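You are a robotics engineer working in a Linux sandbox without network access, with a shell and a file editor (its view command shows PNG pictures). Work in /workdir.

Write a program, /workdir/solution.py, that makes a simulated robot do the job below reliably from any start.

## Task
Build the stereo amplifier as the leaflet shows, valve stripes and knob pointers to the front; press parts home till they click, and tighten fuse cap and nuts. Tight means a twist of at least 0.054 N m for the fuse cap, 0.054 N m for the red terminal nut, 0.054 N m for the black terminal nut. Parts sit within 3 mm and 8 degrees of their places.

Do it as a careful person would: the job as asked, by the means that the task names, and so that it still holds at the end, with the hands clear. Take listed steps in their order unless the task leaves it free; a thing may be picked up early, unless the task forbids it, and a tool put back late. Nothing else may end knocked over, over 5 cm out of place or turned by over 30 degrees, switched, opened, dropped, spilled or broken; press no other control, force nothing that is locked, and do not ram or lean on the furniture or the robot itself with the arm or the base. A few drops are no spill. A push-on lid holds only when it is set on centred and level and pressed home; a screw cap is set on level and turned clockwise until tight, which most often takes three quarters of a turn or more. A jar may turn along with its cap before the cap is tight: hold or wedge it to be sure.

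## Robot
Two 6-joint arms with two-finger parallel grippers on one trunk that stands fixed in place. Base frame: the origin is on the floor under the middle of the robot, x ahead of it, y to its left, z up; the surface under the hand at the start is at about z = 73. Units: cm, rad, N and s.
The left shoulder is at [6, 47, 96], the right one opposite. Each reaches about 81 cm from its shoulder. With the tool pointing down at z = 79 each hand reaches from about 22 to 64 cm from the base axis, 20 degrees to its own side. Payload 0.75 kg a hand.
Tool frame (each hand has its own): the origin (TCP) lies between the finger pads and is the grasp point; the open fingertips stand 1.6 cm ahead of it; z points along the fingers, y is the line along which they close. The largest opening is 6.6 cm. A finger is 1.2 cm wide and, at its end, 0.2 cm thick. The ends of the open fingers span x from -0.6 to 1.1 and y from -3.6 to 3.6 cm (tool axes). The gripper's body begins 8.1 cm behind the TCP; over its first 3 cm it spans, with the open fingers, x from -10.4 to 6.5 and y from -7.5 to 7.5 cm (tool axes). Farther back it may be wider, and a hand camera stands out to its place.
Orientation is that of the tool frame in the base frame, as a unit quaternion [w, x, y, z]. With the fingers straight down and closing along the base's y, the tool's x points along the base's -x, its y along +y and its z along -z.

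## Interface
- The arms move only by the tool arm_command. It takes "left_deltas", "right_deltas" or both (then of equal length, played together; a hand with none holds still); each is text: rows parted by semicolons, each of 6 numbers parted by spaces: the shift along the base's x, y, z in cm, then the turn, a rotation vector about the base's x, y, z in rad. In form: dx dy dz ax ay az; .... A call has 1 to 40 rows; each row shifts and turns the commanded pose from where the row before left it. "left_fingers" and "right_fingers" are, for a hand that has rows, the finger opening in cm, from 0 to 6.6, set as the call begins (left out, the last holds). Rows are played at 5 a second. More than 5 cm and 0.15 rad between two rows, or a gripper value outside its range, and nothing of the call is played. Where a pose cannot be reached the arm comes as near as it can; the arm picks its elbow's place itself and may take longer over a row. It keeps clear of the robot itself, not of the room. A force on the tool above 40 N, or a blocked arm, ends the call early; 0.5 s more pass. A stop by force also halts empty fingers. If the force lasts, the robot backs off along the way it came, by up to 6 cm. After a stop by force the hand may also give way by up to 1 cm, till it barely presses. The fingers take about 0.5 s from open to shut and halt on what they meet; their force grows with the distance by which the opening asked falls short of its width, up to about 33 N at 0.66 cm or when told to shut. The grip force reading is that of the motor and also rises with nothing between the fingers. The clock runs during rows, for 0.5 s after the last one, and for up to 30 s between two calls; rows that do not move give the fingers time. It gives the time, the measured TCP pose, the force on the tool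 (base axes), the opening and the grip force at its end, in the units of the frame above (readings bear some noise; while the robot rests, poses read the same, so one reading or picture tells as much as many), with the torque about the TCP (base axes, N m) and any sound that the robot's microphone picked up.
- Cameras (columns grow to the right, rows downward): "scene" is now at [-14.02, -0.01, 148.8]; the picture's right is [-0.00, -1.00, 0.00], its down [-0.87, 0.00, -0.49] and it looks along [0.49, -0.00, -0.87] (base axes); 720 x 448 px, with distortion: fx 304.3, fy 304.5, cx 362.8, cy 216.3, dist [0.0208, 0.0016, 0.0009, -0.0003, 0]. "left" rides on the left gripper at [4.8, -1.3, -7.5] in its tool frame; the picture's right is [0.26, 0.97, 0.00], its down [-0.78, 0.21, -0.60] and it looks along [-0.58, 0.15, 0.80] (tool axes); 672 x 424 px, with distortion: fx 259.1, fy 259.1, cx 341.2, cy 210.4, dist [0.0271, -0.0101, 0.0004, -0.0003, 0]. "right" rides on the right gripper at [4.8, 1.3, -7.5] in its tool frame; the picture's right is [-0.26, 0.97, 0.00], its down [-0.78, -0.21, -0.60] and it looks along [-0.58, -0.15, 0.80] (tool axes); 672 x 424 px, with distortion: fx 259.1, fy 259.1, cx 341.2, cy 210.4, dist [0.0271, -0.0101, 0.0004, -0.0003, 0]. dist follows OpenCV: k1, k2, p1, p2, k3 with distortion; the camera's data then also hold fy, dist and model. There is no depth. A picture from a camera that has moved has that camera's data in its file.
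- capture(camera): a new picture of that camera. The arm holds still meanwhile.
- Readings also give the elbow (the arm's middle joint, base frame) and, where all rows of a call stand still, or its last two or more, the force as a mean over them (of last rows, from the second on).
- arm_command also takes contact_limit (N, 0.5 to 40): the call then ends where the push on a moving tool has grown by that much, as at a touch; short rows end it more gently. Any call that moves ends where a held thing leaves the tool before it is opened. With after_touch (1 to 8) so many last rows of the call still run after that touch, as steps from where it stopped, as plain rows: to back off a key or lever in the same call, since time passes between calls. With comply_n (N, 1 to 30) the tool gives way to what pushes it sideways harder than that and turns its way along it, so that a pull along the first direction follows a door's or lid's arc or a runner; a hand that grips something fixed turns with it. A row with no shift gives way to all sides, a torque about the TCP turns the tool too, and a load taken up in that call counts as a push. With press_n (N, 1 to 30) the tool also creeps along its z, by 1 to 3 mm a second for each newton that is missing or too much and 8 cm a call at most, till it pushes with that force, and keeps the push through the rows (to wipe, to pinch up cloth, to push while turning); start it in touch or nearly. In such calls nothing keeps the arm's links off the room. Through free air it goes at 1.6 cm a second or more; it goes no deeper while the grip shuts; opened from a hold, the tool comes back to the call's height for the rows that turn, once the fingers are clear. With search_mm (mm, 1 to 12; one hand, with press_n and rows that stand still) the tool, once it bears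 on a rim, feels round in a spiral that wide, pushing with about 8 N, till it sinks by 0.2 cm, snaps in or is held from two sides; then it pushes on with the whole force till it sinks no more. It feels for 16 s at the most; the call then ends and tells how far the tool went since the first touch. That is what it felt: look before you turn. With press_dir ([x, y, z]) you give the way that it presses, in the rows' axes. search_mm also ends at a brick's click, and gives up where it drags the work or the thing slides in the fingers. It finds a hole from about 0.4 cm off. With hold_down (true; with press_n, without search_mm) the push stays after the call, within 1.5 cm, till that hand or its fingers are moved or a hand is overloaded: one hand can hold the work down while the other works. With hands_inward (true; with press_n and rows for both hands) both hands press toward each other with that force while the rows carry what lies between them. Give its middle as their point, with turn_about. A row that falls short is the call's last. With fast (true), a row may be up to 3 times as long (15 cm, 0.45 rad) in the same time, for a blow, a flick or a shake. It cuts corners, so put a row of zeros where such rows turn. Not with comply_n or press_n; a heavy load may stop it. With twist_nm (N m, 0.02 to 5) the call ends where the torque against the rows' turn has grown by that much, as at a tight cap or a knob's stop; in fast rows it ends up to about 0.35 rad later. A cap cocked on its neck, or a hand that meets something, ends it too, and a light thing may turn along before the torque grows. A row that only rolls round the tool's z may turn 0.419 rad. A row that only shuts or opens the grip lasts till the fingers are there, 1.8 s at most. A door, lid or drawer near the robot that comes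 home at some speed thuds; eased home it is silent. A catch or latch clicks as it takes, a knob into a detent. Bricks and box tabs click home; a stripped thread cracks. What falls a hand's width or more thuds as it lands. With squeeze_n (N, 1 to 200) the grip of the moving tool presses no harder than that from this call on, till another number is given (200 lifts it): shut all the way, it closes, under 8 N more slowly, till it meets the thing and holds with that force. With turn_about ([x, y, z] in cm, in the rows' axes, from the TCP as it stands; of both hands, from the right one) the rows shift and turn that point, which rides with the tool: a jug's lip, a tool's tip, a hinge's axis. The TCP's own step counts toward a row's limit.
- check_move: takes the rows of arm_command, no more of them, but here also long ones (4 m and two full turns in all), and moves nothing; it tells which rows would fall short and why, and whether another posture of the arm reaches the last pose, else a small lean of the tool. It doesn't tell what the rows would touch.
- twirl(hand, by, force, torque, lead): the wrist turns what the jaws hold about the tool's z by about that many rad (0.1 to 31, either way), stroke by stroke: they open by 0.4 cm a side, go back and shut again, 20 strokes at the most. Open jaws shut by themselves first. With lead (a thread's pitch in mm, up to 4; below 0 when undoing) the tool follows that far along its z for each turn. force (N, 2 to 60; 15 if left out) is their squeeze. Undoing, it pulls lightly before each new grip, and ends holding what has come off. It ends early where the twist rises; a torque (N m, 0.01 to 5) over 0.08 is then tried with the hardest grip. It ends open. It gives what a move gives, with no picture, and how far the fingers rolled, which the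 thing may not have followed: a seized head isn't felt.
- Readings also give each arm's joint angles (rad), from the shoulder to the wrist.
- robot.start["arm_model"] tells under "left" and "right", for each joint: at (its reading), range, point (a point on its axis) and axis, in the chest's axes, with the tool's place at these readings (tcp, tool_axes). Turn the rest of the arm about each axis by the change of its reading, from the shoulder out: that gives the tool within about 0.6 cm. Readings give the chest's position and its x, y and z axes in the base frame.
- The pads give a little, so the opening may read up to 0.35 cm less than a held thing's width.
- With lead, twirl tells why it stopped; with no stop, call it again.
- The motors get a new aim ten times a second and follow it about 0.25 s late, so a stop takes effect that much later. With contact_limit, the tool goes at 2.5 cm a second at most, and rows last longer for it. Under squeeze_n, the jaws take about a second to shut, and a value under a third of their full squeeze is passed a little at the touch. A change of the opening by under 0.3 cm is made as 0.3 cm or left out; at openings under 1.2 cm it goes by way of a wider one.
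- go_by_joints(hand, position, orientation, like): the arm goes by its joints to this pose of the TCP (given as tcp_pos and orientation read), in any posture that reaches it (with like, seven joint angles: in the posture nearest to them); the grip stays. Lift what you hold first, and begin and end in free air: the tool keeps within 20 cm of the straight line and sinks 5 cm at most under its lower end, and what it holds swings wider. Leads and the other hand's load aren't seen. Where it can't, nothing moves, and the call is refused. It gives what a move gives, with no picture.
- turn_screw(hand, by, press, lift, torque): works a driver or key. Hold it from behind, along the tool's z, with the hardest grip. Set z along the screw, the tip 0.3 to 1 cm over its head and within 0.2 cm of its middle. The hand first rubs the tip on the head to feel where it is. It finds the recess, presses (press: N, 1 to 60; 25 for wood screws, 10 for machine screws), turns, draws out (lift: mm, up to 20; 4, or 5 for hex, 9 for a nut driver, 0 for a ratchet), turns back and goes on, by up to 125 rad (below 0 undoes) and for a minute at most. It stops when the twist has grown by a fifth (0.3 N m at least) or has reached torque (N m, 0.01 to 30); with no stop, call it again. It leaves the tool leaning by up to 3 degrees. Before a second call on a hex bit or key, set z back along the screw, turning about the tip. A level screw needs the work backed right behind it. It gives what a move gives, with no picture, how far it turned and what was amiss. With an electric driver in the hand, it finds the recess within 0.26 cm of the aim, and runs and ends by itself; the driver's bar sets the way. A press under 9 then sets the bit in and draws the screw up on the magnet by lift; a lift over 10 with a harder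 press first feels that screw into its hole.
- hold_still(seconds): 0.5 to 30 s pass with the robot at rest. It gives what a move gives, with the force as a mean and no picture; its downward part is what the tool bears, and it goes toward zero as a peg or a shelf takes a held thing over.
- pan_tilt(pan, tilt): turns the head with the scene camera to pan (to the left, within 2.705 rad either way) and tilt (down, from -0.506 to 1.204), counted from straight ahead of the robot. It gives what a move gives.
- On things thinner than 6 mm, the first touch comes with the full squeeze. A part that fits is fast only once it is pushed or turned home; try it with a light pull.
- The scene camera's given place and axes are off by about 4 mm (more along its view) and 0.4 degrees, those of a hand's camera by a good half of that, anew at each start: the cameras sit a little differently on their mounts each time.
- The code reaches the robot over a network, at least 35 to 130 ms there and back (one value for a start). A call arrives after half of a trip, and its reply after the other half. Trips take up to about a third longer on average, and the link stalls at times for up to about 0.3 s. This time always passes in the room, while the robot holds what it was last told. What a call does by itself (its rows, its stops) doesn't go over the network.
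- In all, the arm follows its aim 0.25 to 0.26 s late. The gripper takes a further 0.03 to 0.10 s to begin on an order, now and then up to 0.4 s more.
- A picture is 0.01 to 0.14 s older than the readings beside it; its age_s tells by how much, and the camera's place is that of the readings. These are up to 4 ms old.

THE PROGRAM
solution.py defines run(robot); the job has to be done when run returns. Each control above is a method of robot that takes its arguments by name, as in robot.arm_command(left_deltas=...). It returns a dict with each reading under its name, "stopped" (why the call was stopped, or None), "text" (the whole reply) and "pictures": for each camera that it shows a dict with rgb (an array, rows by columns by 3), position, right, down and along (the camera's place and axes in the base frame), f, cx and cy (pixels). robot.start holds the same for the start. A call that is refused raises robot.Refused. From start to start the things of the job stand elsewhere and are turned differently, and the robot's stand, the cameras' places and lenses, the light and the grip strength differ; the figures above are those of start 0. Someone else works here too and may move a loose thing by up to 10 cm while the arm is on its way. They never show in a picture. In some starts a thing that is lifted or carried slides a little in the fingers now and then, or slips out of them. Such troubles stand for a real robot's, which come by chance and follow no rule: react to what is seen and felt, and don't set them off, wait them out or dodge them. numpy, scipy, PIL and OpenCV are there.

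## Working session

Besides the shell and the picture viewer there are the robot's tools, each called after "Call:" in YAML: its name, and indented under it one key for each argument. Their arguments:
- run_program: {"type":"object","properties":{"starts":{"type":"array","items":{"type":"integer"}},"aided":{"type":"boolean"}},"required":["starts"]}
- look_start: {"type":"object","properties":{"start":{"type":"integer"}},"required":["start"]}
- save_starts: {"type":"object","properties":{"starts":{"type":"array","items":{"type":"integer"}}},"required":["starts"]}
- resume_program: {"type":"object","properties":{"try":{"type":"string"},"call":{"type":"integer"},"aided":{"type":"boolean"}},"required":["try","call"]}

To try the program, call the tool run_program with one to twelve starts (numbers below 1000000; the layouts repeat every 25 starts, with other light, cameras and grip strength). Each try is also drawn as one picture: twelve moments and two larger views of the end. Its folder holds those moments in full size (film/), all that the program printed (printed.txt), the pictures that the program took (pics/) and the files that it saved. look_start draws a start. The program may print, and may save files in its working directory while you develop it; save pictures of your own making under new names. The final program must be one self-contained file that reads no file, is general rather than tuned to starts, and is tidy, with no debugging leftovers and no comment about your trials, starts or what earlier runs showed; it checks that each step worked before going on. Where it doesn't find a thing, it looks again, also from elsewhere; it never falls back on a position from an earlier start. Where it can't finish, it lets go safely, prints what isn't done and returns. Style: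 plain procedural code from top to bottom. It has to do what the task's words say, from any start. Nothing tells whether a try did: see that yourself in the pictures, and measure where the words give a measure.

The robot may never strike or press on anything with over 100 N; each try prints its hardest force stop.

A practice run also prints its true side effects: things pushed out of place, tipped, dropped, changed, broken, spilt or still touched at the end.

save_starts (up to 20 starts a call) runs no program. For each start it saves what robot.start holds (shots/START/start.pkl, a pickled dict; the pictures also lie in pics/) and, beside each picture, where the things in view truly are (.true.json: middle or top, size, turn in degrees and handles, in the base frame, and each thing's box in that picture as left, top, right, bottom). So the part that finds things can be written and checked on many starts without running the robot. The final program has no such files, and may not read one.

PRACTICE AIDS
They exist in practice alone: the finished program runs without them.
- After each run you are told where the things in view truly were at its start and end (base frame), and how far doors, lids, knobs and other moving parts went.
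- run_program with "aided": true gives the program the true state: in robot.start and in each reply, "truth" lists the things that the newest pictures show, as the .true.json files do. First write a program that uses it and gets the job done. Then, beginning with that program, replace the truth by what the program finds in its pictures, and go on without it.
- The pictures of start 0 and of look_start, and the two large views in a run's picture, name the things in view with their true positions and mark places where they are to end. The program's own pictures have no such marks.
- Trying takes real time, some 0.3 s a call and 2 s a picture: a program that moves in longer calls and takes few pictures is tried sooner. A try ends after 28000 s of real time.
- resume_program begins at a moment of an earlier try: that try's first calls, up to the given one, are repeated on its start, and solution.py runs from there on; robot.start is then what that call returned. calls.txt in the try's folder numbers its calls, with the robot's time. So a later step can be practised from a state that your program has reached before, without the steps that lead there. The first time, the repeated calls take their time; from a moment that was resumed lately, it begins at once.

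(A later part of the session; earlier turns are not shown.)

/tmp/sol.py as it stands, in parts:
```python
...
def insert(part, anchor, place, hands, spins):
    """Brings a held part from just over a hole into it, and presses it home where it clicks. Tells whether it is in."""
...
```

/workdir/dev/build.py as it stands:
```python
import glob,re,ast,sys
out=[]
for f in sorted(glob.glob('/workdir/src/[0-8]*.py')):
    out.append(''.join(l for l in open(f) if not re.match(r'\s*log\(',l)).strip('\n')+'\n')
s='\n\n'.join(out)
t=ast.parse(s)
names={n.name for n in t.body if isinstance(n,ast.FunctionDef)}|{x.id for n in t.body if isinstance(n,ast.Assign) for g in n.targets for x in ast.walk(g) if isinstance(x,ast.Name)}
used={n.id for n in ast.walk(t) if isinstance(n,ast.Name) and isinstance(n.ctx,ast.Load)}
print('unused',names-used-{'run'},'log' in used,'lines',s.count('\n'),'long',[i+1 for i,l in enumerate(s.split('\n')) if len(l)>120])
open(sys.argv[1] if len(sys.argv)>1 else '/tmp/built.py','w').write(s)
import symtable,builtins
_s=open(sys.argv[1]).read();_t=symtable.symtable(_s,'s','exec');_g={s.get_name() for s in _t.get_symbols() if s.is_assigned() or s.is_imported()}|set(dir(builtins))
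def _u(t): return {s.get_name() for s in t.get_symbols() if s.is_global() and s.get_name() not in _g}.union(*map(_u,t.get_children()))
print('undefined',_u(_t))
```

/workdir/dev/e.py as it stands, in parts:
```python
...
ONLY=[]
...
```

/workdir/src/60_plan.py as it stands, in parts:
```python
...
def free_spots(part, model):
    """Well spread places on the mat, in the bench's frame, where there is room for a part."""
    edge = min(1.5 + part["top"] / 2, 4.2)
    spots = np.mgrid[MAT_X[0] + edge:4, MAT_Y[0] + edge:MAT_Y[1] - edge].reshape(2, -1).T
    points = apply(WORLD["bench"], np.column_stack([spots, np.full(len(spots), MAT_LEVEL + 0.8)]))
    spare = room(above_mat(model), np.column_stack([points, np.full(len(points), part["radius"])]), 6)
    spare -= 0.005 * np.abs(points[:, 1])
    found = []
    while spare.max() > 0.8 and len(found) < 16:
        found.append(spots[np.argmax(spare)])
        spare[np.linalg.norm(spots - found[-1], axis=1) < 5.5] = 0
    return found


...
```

```bash
cd /workdir; cat src/80_job.py; cat dev/seq.py; cat dev/e.py
```

```text
# ---------------------------------------------------------------------------
# The job.
# ---------------------------------------------------------------------------

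def nearest_loose(name, seat):
    loose = [part for part in WORLD["parts"] if part["name"] == name and not part["fitted"]]
    return min(loose, key=lambda part: np.linalg.norm((part["pose"] - on_chassis(seat))[:3, 3]), default=None)


def latched_parts():
    return [part for part in WORLD["parts"] if part["fitted"] and part["fastening"] == "click"]


def fasten(part, seat):
    """Presses or screws home a part that stands in its seat, and looks at it again."""
    if part["fastening"] == "screw" and not part["fast"]:
        part["fast"] = screw_down(part, on_chassis(seat))
        inspect(part)
    if part["fastening"] == "click":
        part["fast"] |= WORLD["clicks"] > len(latched_parts())
        if not (part["fast"] and np.all(misfit(part, on_chassis(seat)) < 0.6 * ALLOWED)):
            press_on_top(part, seat)
            inspect(part)


def refasten(near):
    """Where a part was heard to spring loose, presses the fitted parts again, the nearest first."""
    latched = latched_parts()
    for part in sorted(latched, key=lambda part: math.dist(part["seat"], near))[:5]:
        if WORLD["clicks"] < len(latched):
            part["fast"] = False
            press_on_top(part, part["seat"])
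    if WORLD["clicks"] < len(latched):
        print("A part was heard to spring loose, and has not clicked again.")
    WORLD["clicks"] = len(latched)


def bring_on(part, seat):
    """Takes a part to its seat or on toward it, or else makes room around it. Tells whether the part got on.
    A valve that lies on its stripe is first stood in its rack."""
    model, move = obstacles(part), None
    if part["name"].endswith("valve") and part["pose"][2, 2] < 0.9 and part["margin"] < 8:
        for hole in resting_places(part, model, False):
            move = move or plan_transfer(dict(part, symmetry=len(SPINS)), hole, model)
    move = move or plan_transfer(part, on_chassis(seat), model)
    if move:
        return transfer(part, move)
    log("no plan")
    near = neighbours(part)
    for count, other in enumerate(near, 1):
        if plan_transfer(part, on_chassis(seat), obstacles(part, *near[:count])):
            move = plan_transfer(other, None, obstacles(other)) if inspect(other) else None
            if move:
                transfer(other, move)
                return False
    if hole_at(part, part["pose"]) is None:
        roll_out(part)
    return False


def carry_out(name, seat):
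    """Fits one part, trying again where something goes amiss. Tells whether it is fast in its place."""
    setbacks, searches = 0, 0
    for _ in range(14):
        part = nearest_loose(name, seat)
        if not part or not (inspect(part) or part["fast"]):
            if part and setbacks < 3:
                search_near(middle_of(part))
            if not nearest_loose(name, seat) or setbacks >= 3:
                if searches == 3:
                    break
                searches += 1
                search_everywhere(searches)
            setbacks += 1
            continue
        if stands_in(part, shifted(on_chassis(seat), 0.1 * Z)) or part["fast"]:
            fasten(part, seat)
            off, allowed = misfit(part, on_chassis(seat)), (0.8 + 0.1 * min(setbacks, 2)) * ALLOWED
            log("seated", part, off)
            if (part["fast"] or part["fastening"] == "loose") and np.all(off < allowed):
                part.update(fitted=True, seat=seat)
                refasten(seat)
                return True
            setbacks += 1
            if part["fastening"] == "screw" and off[1] < 0.6 * part["proud"]:
                continue
        setbacks += not bring_on(part, seat)
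    return False


def run(robot):
    set_up_arms(robot)
    steps = list(STEPS)
    try:
        if find_bench():
            calibrate_arms()
            for effort in (0, 1):
                if len(WORLD["parts"]) < len(STEPS):
                    search_everywhere(effort)
            while steps and carry_out(*steps[0]):
                steps.pop(0)
    except (robot.Refused, ValueError, IndexError, cv2.error) as error:
        print("Had to stop:", error)
    if "bench" in WORLD:
        for arm in ARMS.values():
            if arm["load"]:
                put_away(arm["load"], part_pose(arm["load"]))
        for hand in SIDE:
            make_way(hand)
    print("Not done: " + ", ".join(name for name, _ in steps) if steps else "The amplifier is built.")
"""seq.py run : the planner through all steps, from the state after the search and the inspected poses"""
from w import *
run=sys.argv[1];state(run,0) or state(run,7);place_chassis(WORLD['chassis'])
seen=set()
for e in readlog(run):
    if e[1]=='fit' and e[2]['tag']=='inspect' and e[2]['index'] not in seen: seen.add(e[2]['index']);WORLD['parts'][e[2]['index']]['pose']=e[2]['pose']
WORLD['parts']=[new_part(p['name'],p['pose']) for p in WORLD['parts']]
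for name,seat in STEPS:
    p=nearest_loose(name,seat);o=name[:14]+':';t=time.time()
    for n in range(6):
        m=plan_transfer(p,on_chassis(seat),obstacles(p))
        if not m: o+=' NONE';break
        g=m['grasp'];p['pose']=m['place'];o+=' %s%.0fh%.1f'%(m['hand'][0].upper(),np.degrees(np.arccos(-g[2,2])),apply(g,pinch_point(p))[2])
        if np.linalg.norm((m['place']-on_chassis(seat))[:3,3])<.5: break
        o+='>%.0f,%.0f'%tuple(apply(inverse(WORLD['bench']),m['place'][:3,3])[:2])
    p.update(pose=on_chassis(seat),fitted=True);print(o,'%.0fs'%(time.time()-t),end=' | ')
print()
from x import *
from t import *
import traceback
def start_no(): return int(os.getcwd().split('start')[-1].split('_')[0])
def f1(a,n=1): return '['+' '.join(('%.'+str(n)+'f')%v for v in np.ravel(a))+']'
def log(tag,*a):
    R=WORLD['robot']
    if tag in ('inspect','held','before'):
        part,pose,views=a[:3];d=difference(pose,part_pose(part))
        R.note('fit',dict(tag=tag,name=part['name'],pose=pose,guess=part_pose(part),views=[v['n'] for v in views],match=a[3],index=[p is part for p in WORLD['parts']].index(True)))
        print(' ',R.n,tag,[v['n'] for v in views],f1([v['match'] for v in views],2),'d',f1(d[:3]*10),f1(np.degrees(d[3:]),0),f1(a[3:],2),*([where(part,pose),truth_line(dict(part,pose=pose))] if tag=='inspect' else []))
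    elif tag in ('sink','push','hover','feel'):
        h,p,goal,f=a;T=true_tool(h)
        print('   ',R.n,tag,f1((apply(T,p)-apply(goal,p))*10),f1(np.degrees(difference(T,goal)[3:])),'%.0f'%f,'F',f1(ARMS[h]['force'],0))
    elif tag=='stroke':
        h,p,goal,r,k=a;T=true_tool(h)
        print('   ',R.n,tag,k,f1((apply(T,p)-apply(goal,p))*10),'tq',r[h+'_torque'],'F',f1(ARMS[h]['force'],0),ARMS[h]['opening'])
    elif tag=='candidate': print('      cand',a[0]['name'],where(a[0],a[1]),f1(a[2:],2))
    elif tag=='search':
        R.note('survey',[v['n'] for v in a[0]]);names=[n for n,_ in STEPS]
        for p in WORLD['parts']: names.remove(p['name'])
        print(' ',R.n,'SEARCH',len(a[0]),'views reach',a[1],'missing',names)
    elif tag=='plan': m=a[0];print(' ',R.n,'plan',m['hand'],'pitch %.0f'%pitch_of(m['grasp']),'h %.1f'%apply(m['grasp'],FINGERTIP)[2],'w',m['width'],'to '+f1(apply(inverse(WORLD['bench']),m['place'][:3,3])))
    elif tag=='seated': print(' ',R.n,'SEATED',a[0]['fast'],f1(a[1]*(10,10,57.3)),truth_line(a[0]))
    else: print(' ',R.n,tag,*[f1(x,2) if isinstance(x,np.ndarray) else '%.2f'%x if isinstance(x,float) else x for x in a])
L.log=log
def yaw_of(pose): return np.degrees(wrap(np.arctan2(pose[1,0],pose[0,0])-np.pi/2))
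def where(part,pose): return f1(apply(inverse(WORLD['bench']),middle_of(part,pose)))+' t%.0f'%np.degrees(np.arccos(np.clip(pose[2,2],-1,1)))+(' y%.0f'%yaw_of(pose) if part['symmetry']<=2 else '')
def truth_line(part):
    R=WORLD['robot'];c=[x for x in R.truth or [] if x['name']==part['name']]
    if not c: return ''
    b=WORLD['bench'][:3,3];o=min([np.array(v) for v in ((38.4,10,79.2),(48.4,0,79.2),(53.4,0,79.2),(58.4,0,79.2))],key=lambda v:np.linalg.norm(v-b))
    t=min(c,key=lambda x:np.linalg.norm(x['centre']-o-middle_of(part)+b));return f"TRUE {f1(t['centre']-o)} yaw {t['yaw']} tilt {t['tilt']}"
_carry=L.carry_out
def carry(name,seat):
    R=WORLD['robot'];print('==',name,seat[1],R.n,'t',R.t,'cpu %.0f'%time.process_time())
    if ONLY and STEPS.index((name,seat)) not in ONLY: return True
    R.note('state',dict(WORLD={k:v for k,v in WORLD.items() if k!='robot'},ARMS=ARMS,step=STEPS.index((name,seat))))
    try:
        if not _carry(name,seat): print('  STEP FAILED')
    except Exception:
        traceback.print_exc(file=sys.stdout)
        for h in SIDE:
            if ARMS[h]['load']: let_go(ARMS[h]['load'],h)
    return not os.path.exists('/workdir/STOP')
L.carry_out=carry
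ONLY=[]
def run(robot):
    sys.stdout=open('out.txt','w',1);R=Rec(robot);L.run(R);print('END',R.n,'t',R.t,'cpu %.0f'%time.process_time())
```

```bash
cd /workdir; cat src/65_handle.py
```

```text
# ---------------------------------------------------------------------------
# Taking, placing and pressing parts.
# ---------------------------------------------------------------------------

# The tries to get a keyed part in, in degrees: how far it is turned beforehand, and its spins on the rim.
TO_AND_FRO = (0, 4, 8, 12, 0, -4, -8, -12, 0)
KEYED_TRIES = ((0, [0]), (0, TO_AND_FRO), (6, [0]), (-12, [0]), (6, TO_AND_FRO))
PLAIN_TRIES = ((0, [0]),) * 4
# The pushes, in N, with which a part is pressed home.
PUSHES = (8, 14, 19, 23, 26, 29, 31)


def loose_opening(part, tool):
    """The widest opening around a part for which the fingers have room."""
    if part["width"] > 5:
        openings = np.linspace(WIDE_OPEN, part["width"] + 0.6, 3)
    else:
        openings = part["width"] + np.array([1.5, 1.1, 0.85, 0.6])
    spare = hand_room(obstacles(part), np.array([tool] * len(openings)), openings)
    return openings[np.argmax(np.minimum(spare + 0.2, (openings - part["width"]) / 2))]


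def grips(hand, part):
    return -0.45 < ARMS[hand]["opening"] - part["width"] < 0.35 and ARMS[hand]["opening"] > 0.25


def clearing_height(part, tool):
    """How far a tool must rise for its fingertips to be above a part, and for the hand to have some room."""
    top = height_span(placed(part["model"], part_pose(part)))[1]
    heights = max(top - apply(tool, FINGERTIP)[2], 0) + np.arange(0.9, 6.5, 0.5)
    spare = hand_room(obstacles(part), np.array([shifted(tool, z * way_up(tool)) for z in heights]),
                      np.full(len(heights), part["width"] + 1))
    return heights[np.argmax(np.minimum(spare, 0.6) - 0.02 * heights)]


def joints_over(hand, tool, height):
    """Joint readings for the given height over a tool pose, or for as much of it as is within reach."""
    heights = np.linspace(height, 0.3 * height, 12)
    q = joints_for(hand, np.array([shifted(tool, z * way_up(tool)) for z in heights]), 0.02)
    return q[np.argmax(np.isfinite(q[:, 0]))]


def come_down(hand, goal, height):
    """Brings the tool straight down until it is the given height over a goal pose."""
    heights = np.linspace(true_tool(hand)[2, 3] - goal[2, 3], height, 3)[1:]
    path = joints_for(hand, np.array([shifted(goal, z * Z) for z in heights]), 0)
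    return np.isfinite(path).all() and not drive(hand, list(path), pace=0.3, rest=2)["cut short"]


def reach_round(part, hand, grasp):
    """Brings the open fingers round a part, after a last look that it is still there. Tells whether they are."""
    goal, point = part["pose"] @ grasp, pinch_point(part)
    above = joints_over(hand, goal, max(clearing_height(part, goal), 2.2))
    if not (make_way(hand) and travel(hand, above, loose_opening(part, goal))):
        return False
    views = [take_view(hand)]
    pose, match = refit(part, views, np.array([0.15, 0.15, 0.03, 0.003, 0.003, 0.03]))
    log("before", part, pose, views, match)
    if match < 0.25:
        return False
    part["pose"], goal = pose, pose @ grasp
    lower(hand, point, goal)
    log("hover", hand, point, goal, bearing(hand))
    if np.linalg.norm(offset_from(hand, point, goal)) < 0.3 and height_over(hand, point, goal) < 0.4:
        return True
    draw_up(hand, point, clearing_height(part, true_tool(hand)))
    return False


def let_go(part, hand):
    part.update(pose=part_pose(part), hand=None)
    ARMS[hand]["load"] = None
    command(hand, [STILL] * 3, fingers=max(loose_opening(part, true_tool(hand)), ARMS[hand]["opening"] + 0.6))
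    draw_up(hand, pinch_point(part), clearing_height(part, true_tool(hand)))


def pick_up(part, hand, grasp):
    """Takes a part, and lifts it if the shoulder can. Tells whether the hand holds it."""
    if not reach_round(part, hand, grasp):
        return False
    point, rim = pinch_point(part), rim_height(part, part["pose"])
    miss = apply(inverse(true_tool(hand)) @ part["pose"] @ grasp, point) - point
    command(hand, [STILL] * 4, fingers=0, squeeze_n=200)
    log("grip", miss, ARMS[hand]["opening"])
    if grips(hand, part):
        part.update(pose=shifted(inverse(grasp), miss * (1, 0, 1)), hand=hand, match=0)
        ARMS[hand]["load"] = part
        if burden(part, ARMS[hand]["q"]) > HEAVIEST and not rim:
            return True
        if draw_up(hand, apply(part["pose"], part["foot"] * Z), rim + 0.4, 30 if part["fast"] else 18):
            part["fast"] = False
            lift(hand, 3.0, rest=1)
            if grips(hand, part):
                return True
        relax(hand)
    let_go(part, hand)
    return False


def relax(hand):
    """Takes all push off the tool."""
    play(hand, [ARMS[hand]["q"] + ARMS[hand]["slack"].mean(0)], pace=0.2, rest=1)


def push_down(hand, point, goal, force):
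    """Aims the joints so that a point of the tool, kept over its place in a goal pose, pushes straight down.
    Tells whether that was played to its end."""
    arm = ARMS[hand]
    q = joints_for(hand, shifted(goal, Z * height_over(hand, point, goal)), -0.1)
    lead = arm["slack"].mean(0) - GIVE * point_slopes(hand, point)[:, 2] * force / 100
    lead[1] += np.ptp(arm["slack"][:, 1]) / 2
    return not play(hand, [(arm["q"] if np.isnan(q[0]) else q) + lead], pace=0.2, rest=1)["cut short"]


def sink(hand, point, goal):
    """Lowers a point of the tool straight down till it bears on something. Gives its height over a goal pose."""
    start, height = true_tool(hand), height_over(hand, point, goal)
    for _ in range(30):
        played = shift_aim(hand, [-0.4 * offset_from(hand, point, start) - (0.2 if height < 2 else 0.4) * Z])
        before, height = height, height_over(hand, point, goal)
        log("sink", hand, point, goal, bearing(hand))
        if not played or height < -0.5 or bearing(hand) > TOUCH + 20 * max(before - height, 0):
            break
    return height


def grope(hand):
    """Feels round for a hole. As that leaves the arm's aim unknown, it is then set anew where the arm stands."""
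    arm, robot = ARMS[hand], WORLD["robot"]
    command(hand, [STILL] * 5, press_n=6, press_dir=[0, 0, -1], search_mm=5)
    arm["aim"] = arm["q"] + arm["slack"].mean(0)
    pose = tool_pose(hand, arm["aim"])
    orientation = np.roll(Rotation.from_matrix(pose[:3, :3]).as_quat(), 1)
    if np.all((JOINT_LOW < arm["aim"]) & (arm["aim"] < JOINT_HIGH)):
        with contextlib.suppress(robot.Refused):
            note_readings(robot.go_by_joints(hand=hand, position=pose[:3, 3].tolist(), orientation=orientation.tolist(),
                                             like=np.insert(arm["aim"], 2, 0).tolist()))


def feel_in(part, point, goal, spins):
    """Lowers a held part. Where it bears on a rim, it is tried at the given spins, and then feels round for its hole.
    Tells whether it went in."""
    hand, level, rim = part["hand"], entry_level(part), np.inf
    place = goal @ part["pose"]
    while level < sink(hand, point, goal) < rim - 0.4:
        rim, held = height_over(hand, point, goal), part["pose"]
        pushes = [(spin, 5 if spin else 7) for spin in np.radians(spins)] + [(0, 11)] * (part["fastening"] == "click")
        for spin, force in pushes:
            push_down(hand, point, place @ turned(spin, Z) @ inverse(held), force)
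            log("push", hand, point, goal, bearing(hand))
            if height_over(hand, point, goal) < max(rim - 0.3, level):
                part["pose"] = held @ turned(-spin, Z)
                break
        else:
            if not part["slides"]:
                return False
            grope(hand)
            log("feel", hand, point, goal, bearing(hand))
        spins = [0]
    return height_over(hand, point, goal) <= level


def press_home(hand, point, goal, clicks, forces, heights, leeway):
    """Pushes harder and harder until more than so many clicks have been heard, and leans against any slipping.
    Gives up where the tool is not between the given heights over a goal pose, or has slipped too far aside."""
    aim = goal
    for force in forces:
        played = push_down(hand, point, aim, force)
        aside = offset_from(hand, point, goal)
        log("push", hand, point, goal, bearing(hand))
        if (WORLD["clicks"] > clicks or not played or np.linalg.norm(ARMS[hand]["force"]) > 34
                or not heights[0] < height_over(hand, point, goal) < heights[1] or np.linalg.norm(aside) > leeway):
            break
        aim = shifted(aim, -0.6 * aside)


def misfit(part, place):
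    """How far a part is off a place sideways and upward, and by what angle. A squat part's lean is seen roughly."""
    pose, ways = inverse(place) @ part_pose(part), part["symmetry"]
    lean = max(np.arccos(np.clip(pose[2, 2], -1, 1)) - 0.06 * (part["top"] < 2.2), 0)
    spin = np.angle(complex(*pose[:2, 0]) ** ways) / ways if ways <= 2 else 0
    return np.array([np.hypot(*pose[:2, 3]), pose[2, 3], np.hypot(lean, spin)])


def entry_level(part):
    """A part that is lower than this over its seat has gone in."""
    return min(part["proud"] + 0.38, (part["proud"] + part["rise"]) / 2)


def stands_in(part, place):
    return np.all(misfit(part, place) < (0.35, entry_level(part), 0.2))


def placeable(part, places):
    """For each place, whether a held part can be set down there as it now sits in the fingers."""
    tools = np.array(places) @ inverse(part["pose"])
    spare = hand_room(obstacles(part), tools, np.full(len(tools), part["width"] + 0.3))
    return np.isfinite(joints_for(part["hand"], tools, 0.02)[:, 0]) & (spare > -0.2)


def take_aim(part, anchor, place, hands):
    """Looks how a held part sits in the fingers. Gives its foot as a point of the tool, the tool's goal,
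    if need be with the part a little turned or tilted, and whether the part is seen and the hand can get there."""
    seen = measure_in_hand(part, [take_view(hand) for hand in hands])
    places = [WORLD[anchor] @ place @ turned(spin, Z) @ turned(tilt, part["pose"][1, :3])
              for tilt in (0, 0.035, -0.035, 0.07, -0.07)
              for spin in ((0, 0.1, -0.1, 0.2, -0.2) if part["symmetry"] > 2 else (0,))]
    possible = placeable(part, places)
    goal = places[np.argmax(possible)] @ inverse(part["pose"])
    return apply(part["pose"], part["foot"] * Z), goal, seen and possible.any()


def insert(part, anchor, place, hands, spins):
    """Brings a held part from just over a hole into it, and presses it home where it clicks. Tells whether it is in."""
    hand, clicks = part["hand"], WORLD["clicks"]
    latches = anchor == "chassis" and part["fastening"] == "click"
    point, goal, possible = take_aim(part, anchor, place, hands)
    if not possible:
        return False
    lower(hand, point, shifted(goal, part["rise"] * Z))
    log("hover", hand, point, goal, bearing(hand))
    felt = feel_in(part, point, goal, spins)
    for press in (latches, latches, False):
        push_down(hand, point, true_tool(hand), 0)
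        point, goal, possible = take_aim(part, anchor, place, hands)
        part["fast"] = WORLD["clicks"] > clicks
        entered = stands_in(part, shifted(WORLD[anchor] @ place, 0.25 * felt * Z)) or (felt and not latches)
        log("misfit", misfit(part, WORLD[anchor] @ place), felt, entered, part["fast"])
        if part["fast"] or not (entered and press and possible):
            return part["fast"] or entered
        heights = height_over(hand, point, goal) - 0.5, part["rise"] - 0.1
        leeway = 0.15 + 0.04 * math.dist(point, pinch_point(part))
        press_home(hand, point, goal, clicks, PUSHES[:part["pushes"]], heights, leeway)
        felt = False


def put(part, place):
    """Sets a held part in a place. Tells whether it is there."""
    hand, rim = part["hand"], rim_height(part, place)
    anchor = "chassis" if place[2, 3] > WORLD["chassis"][2, 3] and rim else "bench"
    place, hands = inverse(WORLD[anchor]) @ place, [hand]
    point, goal, possible = take_aim(part, anchor, place, hands)
    if not (travel(hand, joints_over(hand, goal, rim + 2.0)) and grips(hand, part)):
        return False
    hands += [OTHER[hand]] * bool(rim and watch(part))
    for turn, spins in KEYED_TRIES if part["symmetry"] == 1 and anchor == "chassis" else PLAIN_TRIES:
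        part["pose"] = part["pose"] @ turned(np.radians(turn), Z)
        point, goal, possible = take_aim(part, anchor, place, hands)
        if not (grips(hand, part) and possible and come_down(hand, goal, rim + 1)):
            break
        if not rim:
            lower(hand, point, shifted(goal, 0.3 * Z))
            sink(hand, point, goal)
            relax(hand)
            return height_over(hand, point, goal) < 0.8
        if insert(part, anchor, place, hands, spins):
            return True
        draw_up(hand, point, rim + 1.8 - misfit(part, WORLD[anchor] @ place)[1])
    return False


def put_away(part, origin):
    """Puts a held part back where it came from, or else down wherever the hand can."""
    model, turn = obstacles(part), frame(turn=part_pose(part)[:3, :3])
    places = [origin] + [pose @ turned(spin, Z) for lying in (False, True)
                         for pose in resting_places(part, model, lying)
                         for spin in SPINS[resting_spins(part, lying)]
                         if abs((pose @ turned(spin, Z) @ inverse(part["pose"]))[2, 1]) < 0.3]
    places += [frame(on_bench((x, y, MAT_LEVEL - height_span(placed(part["model"], turn))[0]))[:3, 3]) @ turn
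               for x, y in free_spots(part, model)]
    for place in np.array(places)[placeable(part, places)][:9:4]:
        part["match"] = 0
        if not grips(part["hand"], part) or put(part, place):
            break
    let_go(part, part["hand"])


def transfer(part, move):
    """Carries out a planned move. Tells whether the part got to its place."""
    origin, part["width"], place, chassis = part["pose"], move["width"], move["place"], WORLD["chassis"]
    part["tried"].append(shifted(origin @ move["grasp"], -middle_of(part)))
    log("plan", move)
    if not pick_up(part, move["hand"], move["grasp"]):
        return False
    if not put(part, WORLD["chassis"] @ inverse(chassis) @ place if place[2, 3] > chassis[2, 3] else place):
        log("put failed")
        put_away(part, origin)
        return False
    let_go(part, move["hand"])
    part["tried"].clear()
    return True


def touch(part, spot, opening):
    """Sets the fingertips of a hand on a spot on top of a part. Gives that hand, if one can, and its pose there."""
    table = grasp_table([(0, rot(pitch * Y), opening, 6 - 6 * np.cos(pitch)) for pitch in PITCHES], FINGERTIP)
    costs = grasp_costs(dict(part, symmetry=1), frame(spot), table, obstacles(part), gaps=((0, 0),))
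    k, row, spin = np.unravel_index(np.argmin(costs), costs.shape)
    hand, goal = list(SIDE)[k], frame(spot) @ table["tool"][row, spin]
    if np.isinf(costs.min()) or not (make_way(hand) and travel(hand, joints_over(hand, goal, 2.0), opening)):
        return None, None
    log("top", hand, np.degrees(PITCHES[row]))
    take_view(hand)
    lower(hand, FINGERTIP, shifted(goal, 0.3 * Z))
    sink(hand, FINGERTIP, goal)
    return hand, goal


def press_on_top(part, seat):
    """Presses a part that stands in its seat down with the fingertips: till it clicks, or just to settle it."""
    top, clicks = apply(part["pose"], part["top"] * Z), WORLD["clicks"]
    hand, goal = touch(part, top, 0.85 * part["radius"])
    if not hand:
        return
    goal = shifted(goal, apply(on_chassis(seat), part["top"] * Z) - top)
    press_home(hand, FINGERTIP, goal, clicks, PUSHES[:2] if part["fast"] else PUSHES, (-0.9, np.inf),
               0.3 + 0.06 * part["top"])
    relax(hand)
    draw_up(hand, FINGERTIP, 1.5)
    part["fast"] |= WORLD["clicks"] > clicks


def roll_out(part):
    """With the fingertips on it, draws a part a little away from what hems it in."""
    middle = middle_of(part)
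    ways = part["radius"] * np.array([rot(spin * Z) @ X for spin in SPINS])
    way = ways[np.argmax(room(above_mat(obstacles(part)), np.insert(middle + ways, 3, 0, 1), 8))]
    top = np.r_[middle[:2], height_span(placed(part["model"], part["pose"]))[1]]
    hand, _ = touch(part, top - 0.35 * way, 0)
    if hand:
        for share in (0.1, 0.6, 1.1):
            shift_aim(hand, [(top + share * way - apply(true_tool(hand), FINGERTIP)) * (0.5, 0.5, 0)] * 2)
        draw_up(hand, FINGERTIP, 2.0)
```

```bash
cd /workdir; cat src/52_paths.py
```

```text
# ---------------------------------------------------------------------------
# Paths that keep clear of the bench, the parts and the other arm.
# ---------------------------------------------------------------------------

def arm_balls(hand, q, opening, loaded=True):
    """Balls that fill a hand, its forearm and what it holds."""
    arm = ARMS[hand]
    tool, points, _ = arm_chain(hand, q + arm["errors"][:6])
    balls = [moved_balls(tool, SHUT_HAND + opening * HAND_SPREAD),
             np.column_stack([np.linspace(points[3], points[2], 6)[1:], np.full(5, 4.5)])]
    if loaded and arm["load"]:
        part = arm["load"]
        radius = np.linalg.norm(part["model"]["half"][0, :2]) if part["symmetry"] == 2 else part["radius"]
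        heights = np.linspace(part["foot"] + 0.6 * radius, part["top"] - 0.6 * radius, 5)
        balls.append(moved_balls(tool @ part["pose"], np.array([(0, 0, z, radius) for z in heights])))
    return moved_balls(base_error(hand), np.vstack(balls))


def arm_model(hand):
    balls = arm_balls(hand, ARMS[hand]["q"], ARMS[hand]["opening"])
    return joined([solid(BALL, b[:3], [b[3] + 1.3] * 3, SHINY, weight=0) for b in balls if b[3] > 0.4])


def all_obstacles(hand):
    return joined([obstacles(ARMS[hand]["load"]), arm_model(OTHER[hand])] + WORLD["unseen"])


def rising(hand, q, height):
    """Joint readings that lift the tool straight up, or about the shoulder where that is out of reach."""
    path, count = [q], int(np.ceil(height / 2))
    for _ in range(count):
        pose = true_tool(hand, path[-1])
        lifted = joints_for(hand, shifted(pose, Z * height / count))
        if np.isnan(lifted[0]):
            lifted = path[-1].copy()
            lifted[1] -= height / count / np.linalg.norm(pose[:3, 3] - shoulder(hand))
        path.append(lifted)
    return path


def way_to(hand, start, goal, opening, model):
    """Joint readings that lead up, across and down to the goal with as much room as its ends allow, or None."""
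    ups, downs = rising(hand, start, 16), rising(hand, goal, 16)
    own = [room(model, np.array([arm_balls(hand, q, opening) for q in path]), 3) for path in (ups, downs)]
    usable = [np.minimum.accumulate(r.min(1)) > min(r[0].min(), 0.5) - 0.15 for r in own]
    most = np.min([r[some].max(0) for r, some in zip(own, usable)], 0) - 0.15
    for i, j in sorted(itertools.product((0, 1, 2, 4, 6, 8), repeat=2), key=sum):
        count = 2 + int(np.abs(ups[i] - downs[j]) @ (50, 40, 30, 15, 15, 10) / 3)
        needed = most.clip(-0.6, min(2.5, 0.15 * count))
        if usable[0][i] and usable[1][j] and np.all(np.minimum(own[0][i], own[1][j]) > needed):
            across = np.linspace(ups[i], downs[j], count)
            balls = np.array([arm_balls(hand, q, opening) for q in across])
            if np.all(room(model, balls, 3) > needed) and clear_of_deck(hand, across[1:]).all():
                return ups[1:i + 1] + downs[j::-1]
    return None


def any_way_to(hand, goal, opening):
    """A way to the goal, if need be by a place of retreat from either end; or None."""
    start, model = ARMS[hand]["q"], all_obstacles(hand)
    path = way_to(hand, start, goal, opening, model)
    retreats = [home_joints(hand)]
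    for tool in (true_tool(hand), true_tool(hand, goal)):
        retreats += [joints_for(hand, shifted(tool, 6 * way + Z)) for way in (-tool[:3, 2], X, -X, Y, -Y)]
    for q in retreats:
        if not path and np.isfinite(q[0]) and room(model, arm_balls(hand, q, opening), 2).min() > 1:
            first = way_to(hand, start, q, opening, model)
            second = first and way_to(hand, q, goal, opening, model)
            path = second and first + second
    return path


def home_joints(hand):
    return inverse_kinematics(hand, frame((26, 38 * SIDE[hand], 105), DOWN), 0, 0)


def draw_in(hand):
    """Brings in a load that is too far out for the shoulder to lift: the elbow raises it, the arm swings
    to where there is room, and the wrist tucks it under. Tells whether that was done."""
    arm = ARMS[hand]
    tool, points, axes = arm_chain(hand, arm["q"])
    bend = np.clip(arm["q"][2] - JOINT_LOW[2] - 0.01, 0, 0.15)
    wrist = points[2] + rot(-bend * axes[2]) @ (points[3] - points[2])
    poses = [frame(wrist, rot(angle * axes[2])) @ shifted(tool, -points[3]) for angle in np.arange(0, 1.3, 0.05)]
    tucks = inverse_kinematics(hand, np.array(poses), 0, -0.01)
    tucks = tucks[np.minimum.accumulate(burden(arm["load"], tucks) > HEAVIEST - 0.5)]
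    if not len(tucks):
        return False
    model = all_obstacles(hand)
    swings = np.outer(np.linspace(-0.4, 0.4, 17), np.eye(6)[0])
    paths = [np.vstack([np.linspace(tucks[0], tucks[0] + swing, 10), tucks + swing]) for swing in swings]
    spare = room(model, np.array([[arm_balls(hand, q, arm["opening"]) for q in path] for path in paths]), 2).min(2)
    best = np.argmax(spare.min(1) + spare.mean(1) - np.abs(swings[:, 0]))
    log("tuck", swings[best, 0], spare[best].min(), burden(arm["load"], arm["q"]), burden(arm["load"], tucks[-1]), len(tucks))
    return spare[best].min() > -0.3 and not drive(hand, paths[best][[0, 9, -1]], pace=0.35, rest=1)["stopped"]


def travel(hand, goal, fingers=None):
    """Takes the arm to the given joint readings. Tells whether it got there."""
    arm = ARMS[hand]
    if np.isnan(goal[0]) or (burden(arm["load"], arm["q"]) > HEAVIEST and not draw_in(hand)):
        return False
    if np.abs(goal - arm["q"]).max() > 0.3:
        arm["local error"] = np.eye(4)
    for _ in range(3):
        path = any_way_to(hand, goal, max(arm["opening"], fingers or 0))
        if not path:
            return False
        pace = 0.35 if burden(arm["load"], arm["q"]) > HEAVIEST - 1.2 else 1
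        if drive(hand, path, fingers=fingers, pace=pace, rest=2)["stopped"]:
            lift(hand, 3.0)
            if arm["load"] and not grips(hand, arm["load"]):
                return False
        if np.linalg.norm(difference(true_tool(hand, goal), true_tool(hand)) * np.repeat([1, 12], 3)) < 2:
            return True
    return False


def go_home(hand):
    return np.abs(ARMS[hand]["q"] - home_joints(hand)).max() < 0.1 or travel(hand, home_joints(hand))


def make_way(hand):
    """Gets the other arm out of a hand's way."""
    return go_home(OTHER[hand]) or (go_home(hand) and go_home(OTHER[hand]))


def lift(hand, height, **options):
    return drive(hand, rising(hand, ARMS[hand]["q"], height)[1:], pace=0.25, **options)


def height_over(hand, point, goal):
    return apply(true_tool(hand), point)[2] - apply(goal, point)[2]


def offset_from(hand, point, goal):
    return (apply(true_tool(hand), point) - apply(goal, point)) * (1, 1, 0)


def way_up(tool):
    """The shift for each cm of height by which open fingers pass a part between them, also where they stand aslant."""
    across = tool[:3, 1] * (abs(tool[2, 1]) > 0.1)
    return (Z - across[2] * across) / (1 - across[2] ** 2)


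def lower(hand, point, goal):
    """Lowers a point of the tool to its place in a goal pose, correcting sideways on the way down."""
    way = way_up(goal)
    for _ in range(30):
        height = height_over(hand, point, goal)
        if height < 0.08 or bearing(hand) > TOUCH + 2 or strained(hand):
            break
        centred = np.linalg.norm(offset_from(hand, point, shifted(goal, height * way))) < min(0.06 + 0.2 * height, 0.2)
        step = np.clip(0.45 * height, 0.2, 0.8) if centred else 0.05
        if not shift_to(hand, point, apply(goal, point) + max(height - step, 0) * way):
            break


def draw_up(hand, point, height, pull=18):
    """Raises a point of the tool, pulling no harder than given. Tells whether it came free."""
    start = true_tool(hand)
    way = Z if ARMS[hand]["load"] else way_up(start)
    for k in range(30):
        risen = height_over(hand, point, start)
        if risen > height or bearing(hand) < -pull:
            return risen > height
        centred = np.linalg.norm(offset_from(hand, point, shifted(start, risen * way))) < 0.25
        step = 0.3 + 0.6 * max(risen, 0) * centred
        if not shift_to(hand, point, apply(start, point) + max(risen + step, 0.2 * k) * way):
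            return not lift(hand, height - risen + 0.3)["stopped"]
    return False
```

```bash
cd /workdir; sed -i 's|edge = min(1.5 + part\["top"\] / 2, 4.2)|edge = min(1.5 + part["top"] / 2, 3.2)|' src/60_plan.py; cd dev; (timeout 500 python seq.py 038_start21 & timeout 500 python seq.py 038_start22; wait); grep -n "MAT_X\|MAT_Y" ../src/*.py | head
```

```text
cartridge fuse: R35h2.8 0s | fuse cap: R68h1.0 0s | pilot lamp jew: R60h0.7 0s | red terminal n: R15h1.1>-16,-4 L25h1.0 1s | black terminal: R15h1.1>-16,-4 L25h1.0 1s | pointer knob: L53h1.3 0s | pointer knob: L25h1.3 0s | output transfo: R35h2.7>-2,-38 R53h2.7 1s | output transfo: L68h2.7>-2,38 L53h2.7 1s | smoothing capa: R53h4.9 0s | smoothing capa: L90h4.0>-15,38 L68h4.9 1s | small driver v: R45h2.5 0s | small driver v: R25h2.5 0s | valve shield: R68h4.4>-15,-1 L35h4.4 1s | valve shield: R53h4.4 0s | output valve: L25h4.6>-11,-1 R45h4.6 1s | rectifier valv: L45h5.4 0s | output valve: L35h4.6 0s | 
cartridge fuse: R35h2.8 0s | fuse cap: R68h1.6 0s | pilot lamp jew: R68h0.7 0s | red terminal n: R0h1.0>-16,-7 L25h1.0 1s | black terminal: R135h0.7>-16,-8 L45h1.1 1s | pointer knob: L25h1.3>-16,-7 R15h1.3 1s | pointer knob: L15h1.3 0s | output transfo: R45h2.7>-2,-38 R53h2.7 1s | output transfo: L60h2.7>-2,38 L53h2.7 1s | smoothing capa: R68h4.9 0s | smoothing capa: L115h4.0>-12,38 L68h4.9 1s | small driver v: R45h2.5 0s | small driver v: R25h2.5 0s | valve shield: R68h5.4 0s | valve shield: R68h4.4 0s | output valve: L25h4.6>-11,-1 R45h4.6 1s | rectifier valv: L45h5.4 0s | output valve: L25h4.6 0s | 
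../src/40_bench.py:10:MAT_X, MAT_Y = (-18.56, 14.15), (-43.78, 43.78)
../src/40_bench.py:45:    middle, depth, width = np.mean(MAT_X), np.ptp(MAT_X), np.ptp(MAT_Y)
../src/60_plan.py:79:    spots = np.mgrid[MAT_X[0] + edge:4, MAT_Y[0] + edge:MAT_Y[1] - edge].reshape(2, -1).T
```

```bash
cd /workdir; cat src/62_inspect.py; cat src/59_survey.py
```

```text
# ---------------------------------------------------------------------------
# Looking at a part closely, where it rests and in the hand.
# ---------------------------------------------------------------------------

# How far a part may shift and turn in the fingers, about the tool's axes.
GRIP_SPREAD = np.array([0.25, 0.06, 0.25, 0.03, 0.12, 0.03])


def axis_points(part, shares):
    return apply(part_pose(part), np.outer(shares, Z * part["top"]))


def look_closely(part, views):
    """One more view of a resting part, from a new direction that tells which way round it is."""
    target = middle_of(part)
    distance = 7 + part["top"] + 1.5 * part["radius"]
    eyes = eyes_around(target, (distance, distance + 5), (20, 35, 50, 70))
    ways = unit(eyes - target)
    local = ways @ part["pose"][:3, :3]
    telling = -local[:, 0] if part["name"].endswith("valve") else np.abs(local[:, 2])
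    costs = (0.2 * np.linalg.norm(eyes - target, axis=1) - 2.5 * np.minimum(telling, 0.8)
             - 4 * share_seen(obstacles(part), axis_points(part, (0.1, 0.5, 1)), eyes))
    for view in views:
        costs += 3 * np.exp(-np.sum((ways - unit(view["pose"][:3, 3] - target)) ** 2, 1) / 0.4)
    for hand in sorted(SIDE, key=lambda hand: np.linalg.norm(shoulder(hand) - target)):
        make_way(hand)
        if look_from(hand, target, eyes, costs):
            return [take_view(hand)]
    return []


def neighbours(part):
    """The loose parts near a part, the nearest first."""
    distances = [(np.linalg.norm(middle_of(other) - middle_of(part)), k) for k, other in enumerate(WORLD["parts"])
                 if other is not part and not other["fitted"]]
    return [WORLD["parts"][k] for distance, k in sorted(distances) if distance < 10]


def refit(part, views, spread):
    """The pose and the match of a resting part that may have moved a little."""
    return fit_pose(part["model"], views, joined([WORLD["fixtures"], parts_model(part)]), part["pose"],
                    frame(middle_of(part)), spread)


def inspect(part):
    """Finds out just how a part and its neighbours rest. Tells whether it is about where it was thought to be."""
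    views, least = look_closely(part, []), 0.35
    for round_ in range(4 if views else 0):
        views += look_closely(part, views)
        guess = hole_at(part, part["pose"])
        if round_ == 0 and guess is None:
            maps = [tint_map(view) for view in views]
            strike_off(maps, parts_model(part))
            guess = likeliest_pose(part, maps, ground_grid(0.5, middle_of(part), 2))
            least = least if guess is None else 0.22
        fits = [resting_pose(part, pose, views) for pose in (guess, part["pose"]) if pose is not None]
        pose, match, margin = fits[-1] if fits[-1][1] > fits[0][1] + 0.03 * part["fast"] else fits[0]
        log("inspect", part, pose, views, match, margin)
        if match < least:
            return False
        part.update(pose=pose, margin=margin)
        if margin > 15:
            break
    for other in neighbours(part) if views else []:
        pose, match = refit(other, views, 0.5 * RESTING_SPREAD)
        if match > 0.5:
            other["pose"] = pose
    return bool(views)


def watch(part):
    """Has the free hand look at a held part's foot, across the other's line of sight. Tells whether it can."""
    hand, target = part["hand"], part_pose(part)[:3, 3]
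    balls = moved_balls(true_tool(hand), SHUT_HAND + ARMS[hand]["opening"] * HAND_SPREAD)
    model = joined([obstacles(part)] + [solid(BALL, ball[:3], [ball[3]] * 3, SHINY) for ball in balls])
    eyes = eyes_around(target, (11, 14, 18, 23), (12, 22, 35, 50))
    own = unit((true_tool(hand) @ camera_mount(hand))[:3, 3] - target)
    points = np.vstack([axis_points(part, (0, 0.25, 0.5)), target + part["radius"] * np.array([X, Y, -X, -Y])])
    costs = (0.2 * np.linalg.norm(eyes - target, axis=1) + 2 * (unit(eyes - target) @ own) ** 2
             - 6 * share_seen(model, points, eyes))
    return look_from(OTHER[hand], target + 0.2 * part["top"] * Z, eyes, costs)


def measure_in_hand(part, views):
    """Fits a held part's pose to views taken where the hand now is. Where the fit is poor, the part may have
    swung or slid far in the fingers. Tells whether the views show it about as well as earlier ones did."""
    tool = true_tool(part["hand"])
    pivot, others = tool @ frame(pinch_point(part)), joined([WORLD["fixtures"], parts_model(part)])
    near = [(0, 0, 0.4, 0), (0, 0, 1, 0.02), (-0.3, 0, 1, 0.07), (0.3, 0, 1, 0.07)]
    far = [(pitch, slide * part["top"], 1, 0.15) for pitch in (-0.9, -0.6, -0.3, 0, 0.3, 0.6, 0.9)
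           for slide in (-0.15, 0, 0.15)]
    fits = [(0.25, part_pose(part))]
    for guesses in (near, far):
        for pitch, slide, share, doubt in guesses:
            guess = stepped(part_pose(part) @ frame(slide * Z), pivot, np.r_[0, 0, 0, pitch * Y])
            pose, match = fit_pose(part["model"], views, others, guess, pivot, share * GRIP_SPREAD)
            fits.append((match - doubt, pose))
        match, pose = max(fits, key=lambda fit: fit[0])
        if match > 0.42:
            break
    log("held", part, pose, views, match)
    part.update(pose=inverse(tool) @ by_pointer(part, pose, views, others), match=max(match, part["match"]))
    return match > 0.5 * part["match"]
def calibrate_arms():
    """Each hand looks at the chassis in many postures, from well above it at first."""
    for hand in SIDE:
        drive(hand, [home_joints(hand)])
    WORLD["unseen"] = [unseen_model()]
    for hand, side in SIDE.items():
        target = on_bench((-1, 7 * side, 0))[:3, 3]
        for distance in (24, 22, 18, 16, 16, 16):
            eyes = eyes_around(target, (distance, distance + 4), (45, 60, 75))
            if look_from(hand, target, eyes, 0.2 * np.linalg.norm(eyes - target, axis=1), novelty=3):
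                take_view(hand)
        go_home(hand)


def survey(ground, need):
    """Maps of views that show each point of the ground about as often as needed."""
    model, maps = obstacles(), []
    lack = np.where(room(model, np.insert(ground, 3, 0.3, -1), 1) > 0, need, 0.0)
    for hand, side in SIDE.items():
        make_way(hand)
        while True:
            own = lack.clip(0) * (side * ground[..., 1] > -1)
            wanted = ndimage.gaussian_filter(own, 2.5, mode="constant") * (own > 0)
            if wanted.max() < 0.15 * need:
                break
            target = ground.reshape(-1, 3)[np.argmax(wanted)]
            near = (np.linalg.norm(ground - target, axis=-1) < 7) & (own > 0)
            eyes = eyes_around(target, (17, 21, 27), (45, 60, 75))
            costs = 0.15 * np.linalg.norm(eyes - target, axis=1) - 2 * unit(eyes - target)[:, 2]
            costs -= 5 * share_seen(model, ground[near][::3], eyes)
            for view in maps:
                costs += 2 * np.exp(-np.sum((eyes - view["pose"][:3, 3]) ** 2, 1) / 60)
            there = look_from(hand, target, eyes, costs, novelty=0.5)
            lack[near] -= 0.15 * need if there else need
            if there:
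                maps.append(tint_map(take_view(hand)))
                strike_off(maps[-1:], parts_model())
                lack -= sighted(maps[-1], ground)[0]
        go_home(hand)
    return maps


def search(around, reach, need):
    """Looks for all missing parts, as far from a place as given along x and y."""
    WORLD["unseen"] = [unseen_model()]
    maps = survey(ground_grid(2, around, reach) + 0.8 * Z, need)
    WORLD["unseen"] = []
    if maps:
        find_parts(maps, ground_grid(0.5, around, reach))
    log("search", maps, reach)


def search_near(place):
    """Forgets the loose parts near a place, and looks for them anew."""
    WORLD["parts"] = [part for part in WORLD["parts"] if part["fitted"] or math.dist(middle_of(part), place) > 9]
    search(place, 14, 3)


def search_everywhere(effort):
    """Forgets all loose parts and looks for them anew; with more effort, farther out and in more views."""
    WORLD["parts"] = [part for part in WORLD["parts"] if part["fitted"]]
    search(on_bench((-1, 0, 0))[:3, 3], np.array([22, 56.1]) + 8 * effort, 2.5 + 1.2 * effort)
```

```bash
cd /workdir; python dev/build.py /tmp/sol.py; cat > solution.py <<'E'
import sys; sys.path.insert(0,'/workdir/dev')
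import e
e.ONLY[:]=[]
run=e.run
E
rm -f STOP; cat dev/ov.sh; cat dev/o.sh; df -h /workdir | tail -1
```

```text
unused set() False lines 2380 long []
undefined set()
#!/bin/bash
# overview of runs
for r in /workdir/runs/$1; do echo "#### $(basename $r)"; grep -E "^==|FAILED|put failed|SEARCH|no plan|Traceback|Error|stopped|pop|thud|crack|MOVED|INJECT| top |END|Not done|Had to|heard to${2:+|$2}" $r/out.txt | grep -Ev "torque grew|it sank and|push on the tool grew|touch" | sed -E "s/^== ([a-z]+) ([a-z]+).* ([0-9]+) t .*/|\1\2@\3/; s/^ +//; s/\(the readings.*//; s/; the commanded.*//; s/views reach//" | cut -c1-130 | tr '\n' ' ' | sed 's/|/\n/g' | awk 'NF>1{if(p)print ""; print; p=0} NF==1{printf "%s ",$1; p=1}'; echo; done
#!/bin/bash
# o.sh run from to : the log between two call numbers
awk -v a=$2 -v b=$3 '{n=$1; gsub(/[][]/,"",n); if (n ~ /^[0-9]+$/) c=n+0; if (c>=a && c<=b) print}' /workdir/runs/$1/out.txt | grep -Ev "${4:- sink | cand }" | sed -E 's/; the commanded pose is now the measured one//; s/\(the readings are from after the stop\)//; s/tool went since the first touch//; s/it sank and bears again, or is held from two sides/sank/' | cut -c1-170
/dev/vda        252G   18G   64G  22% /
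```

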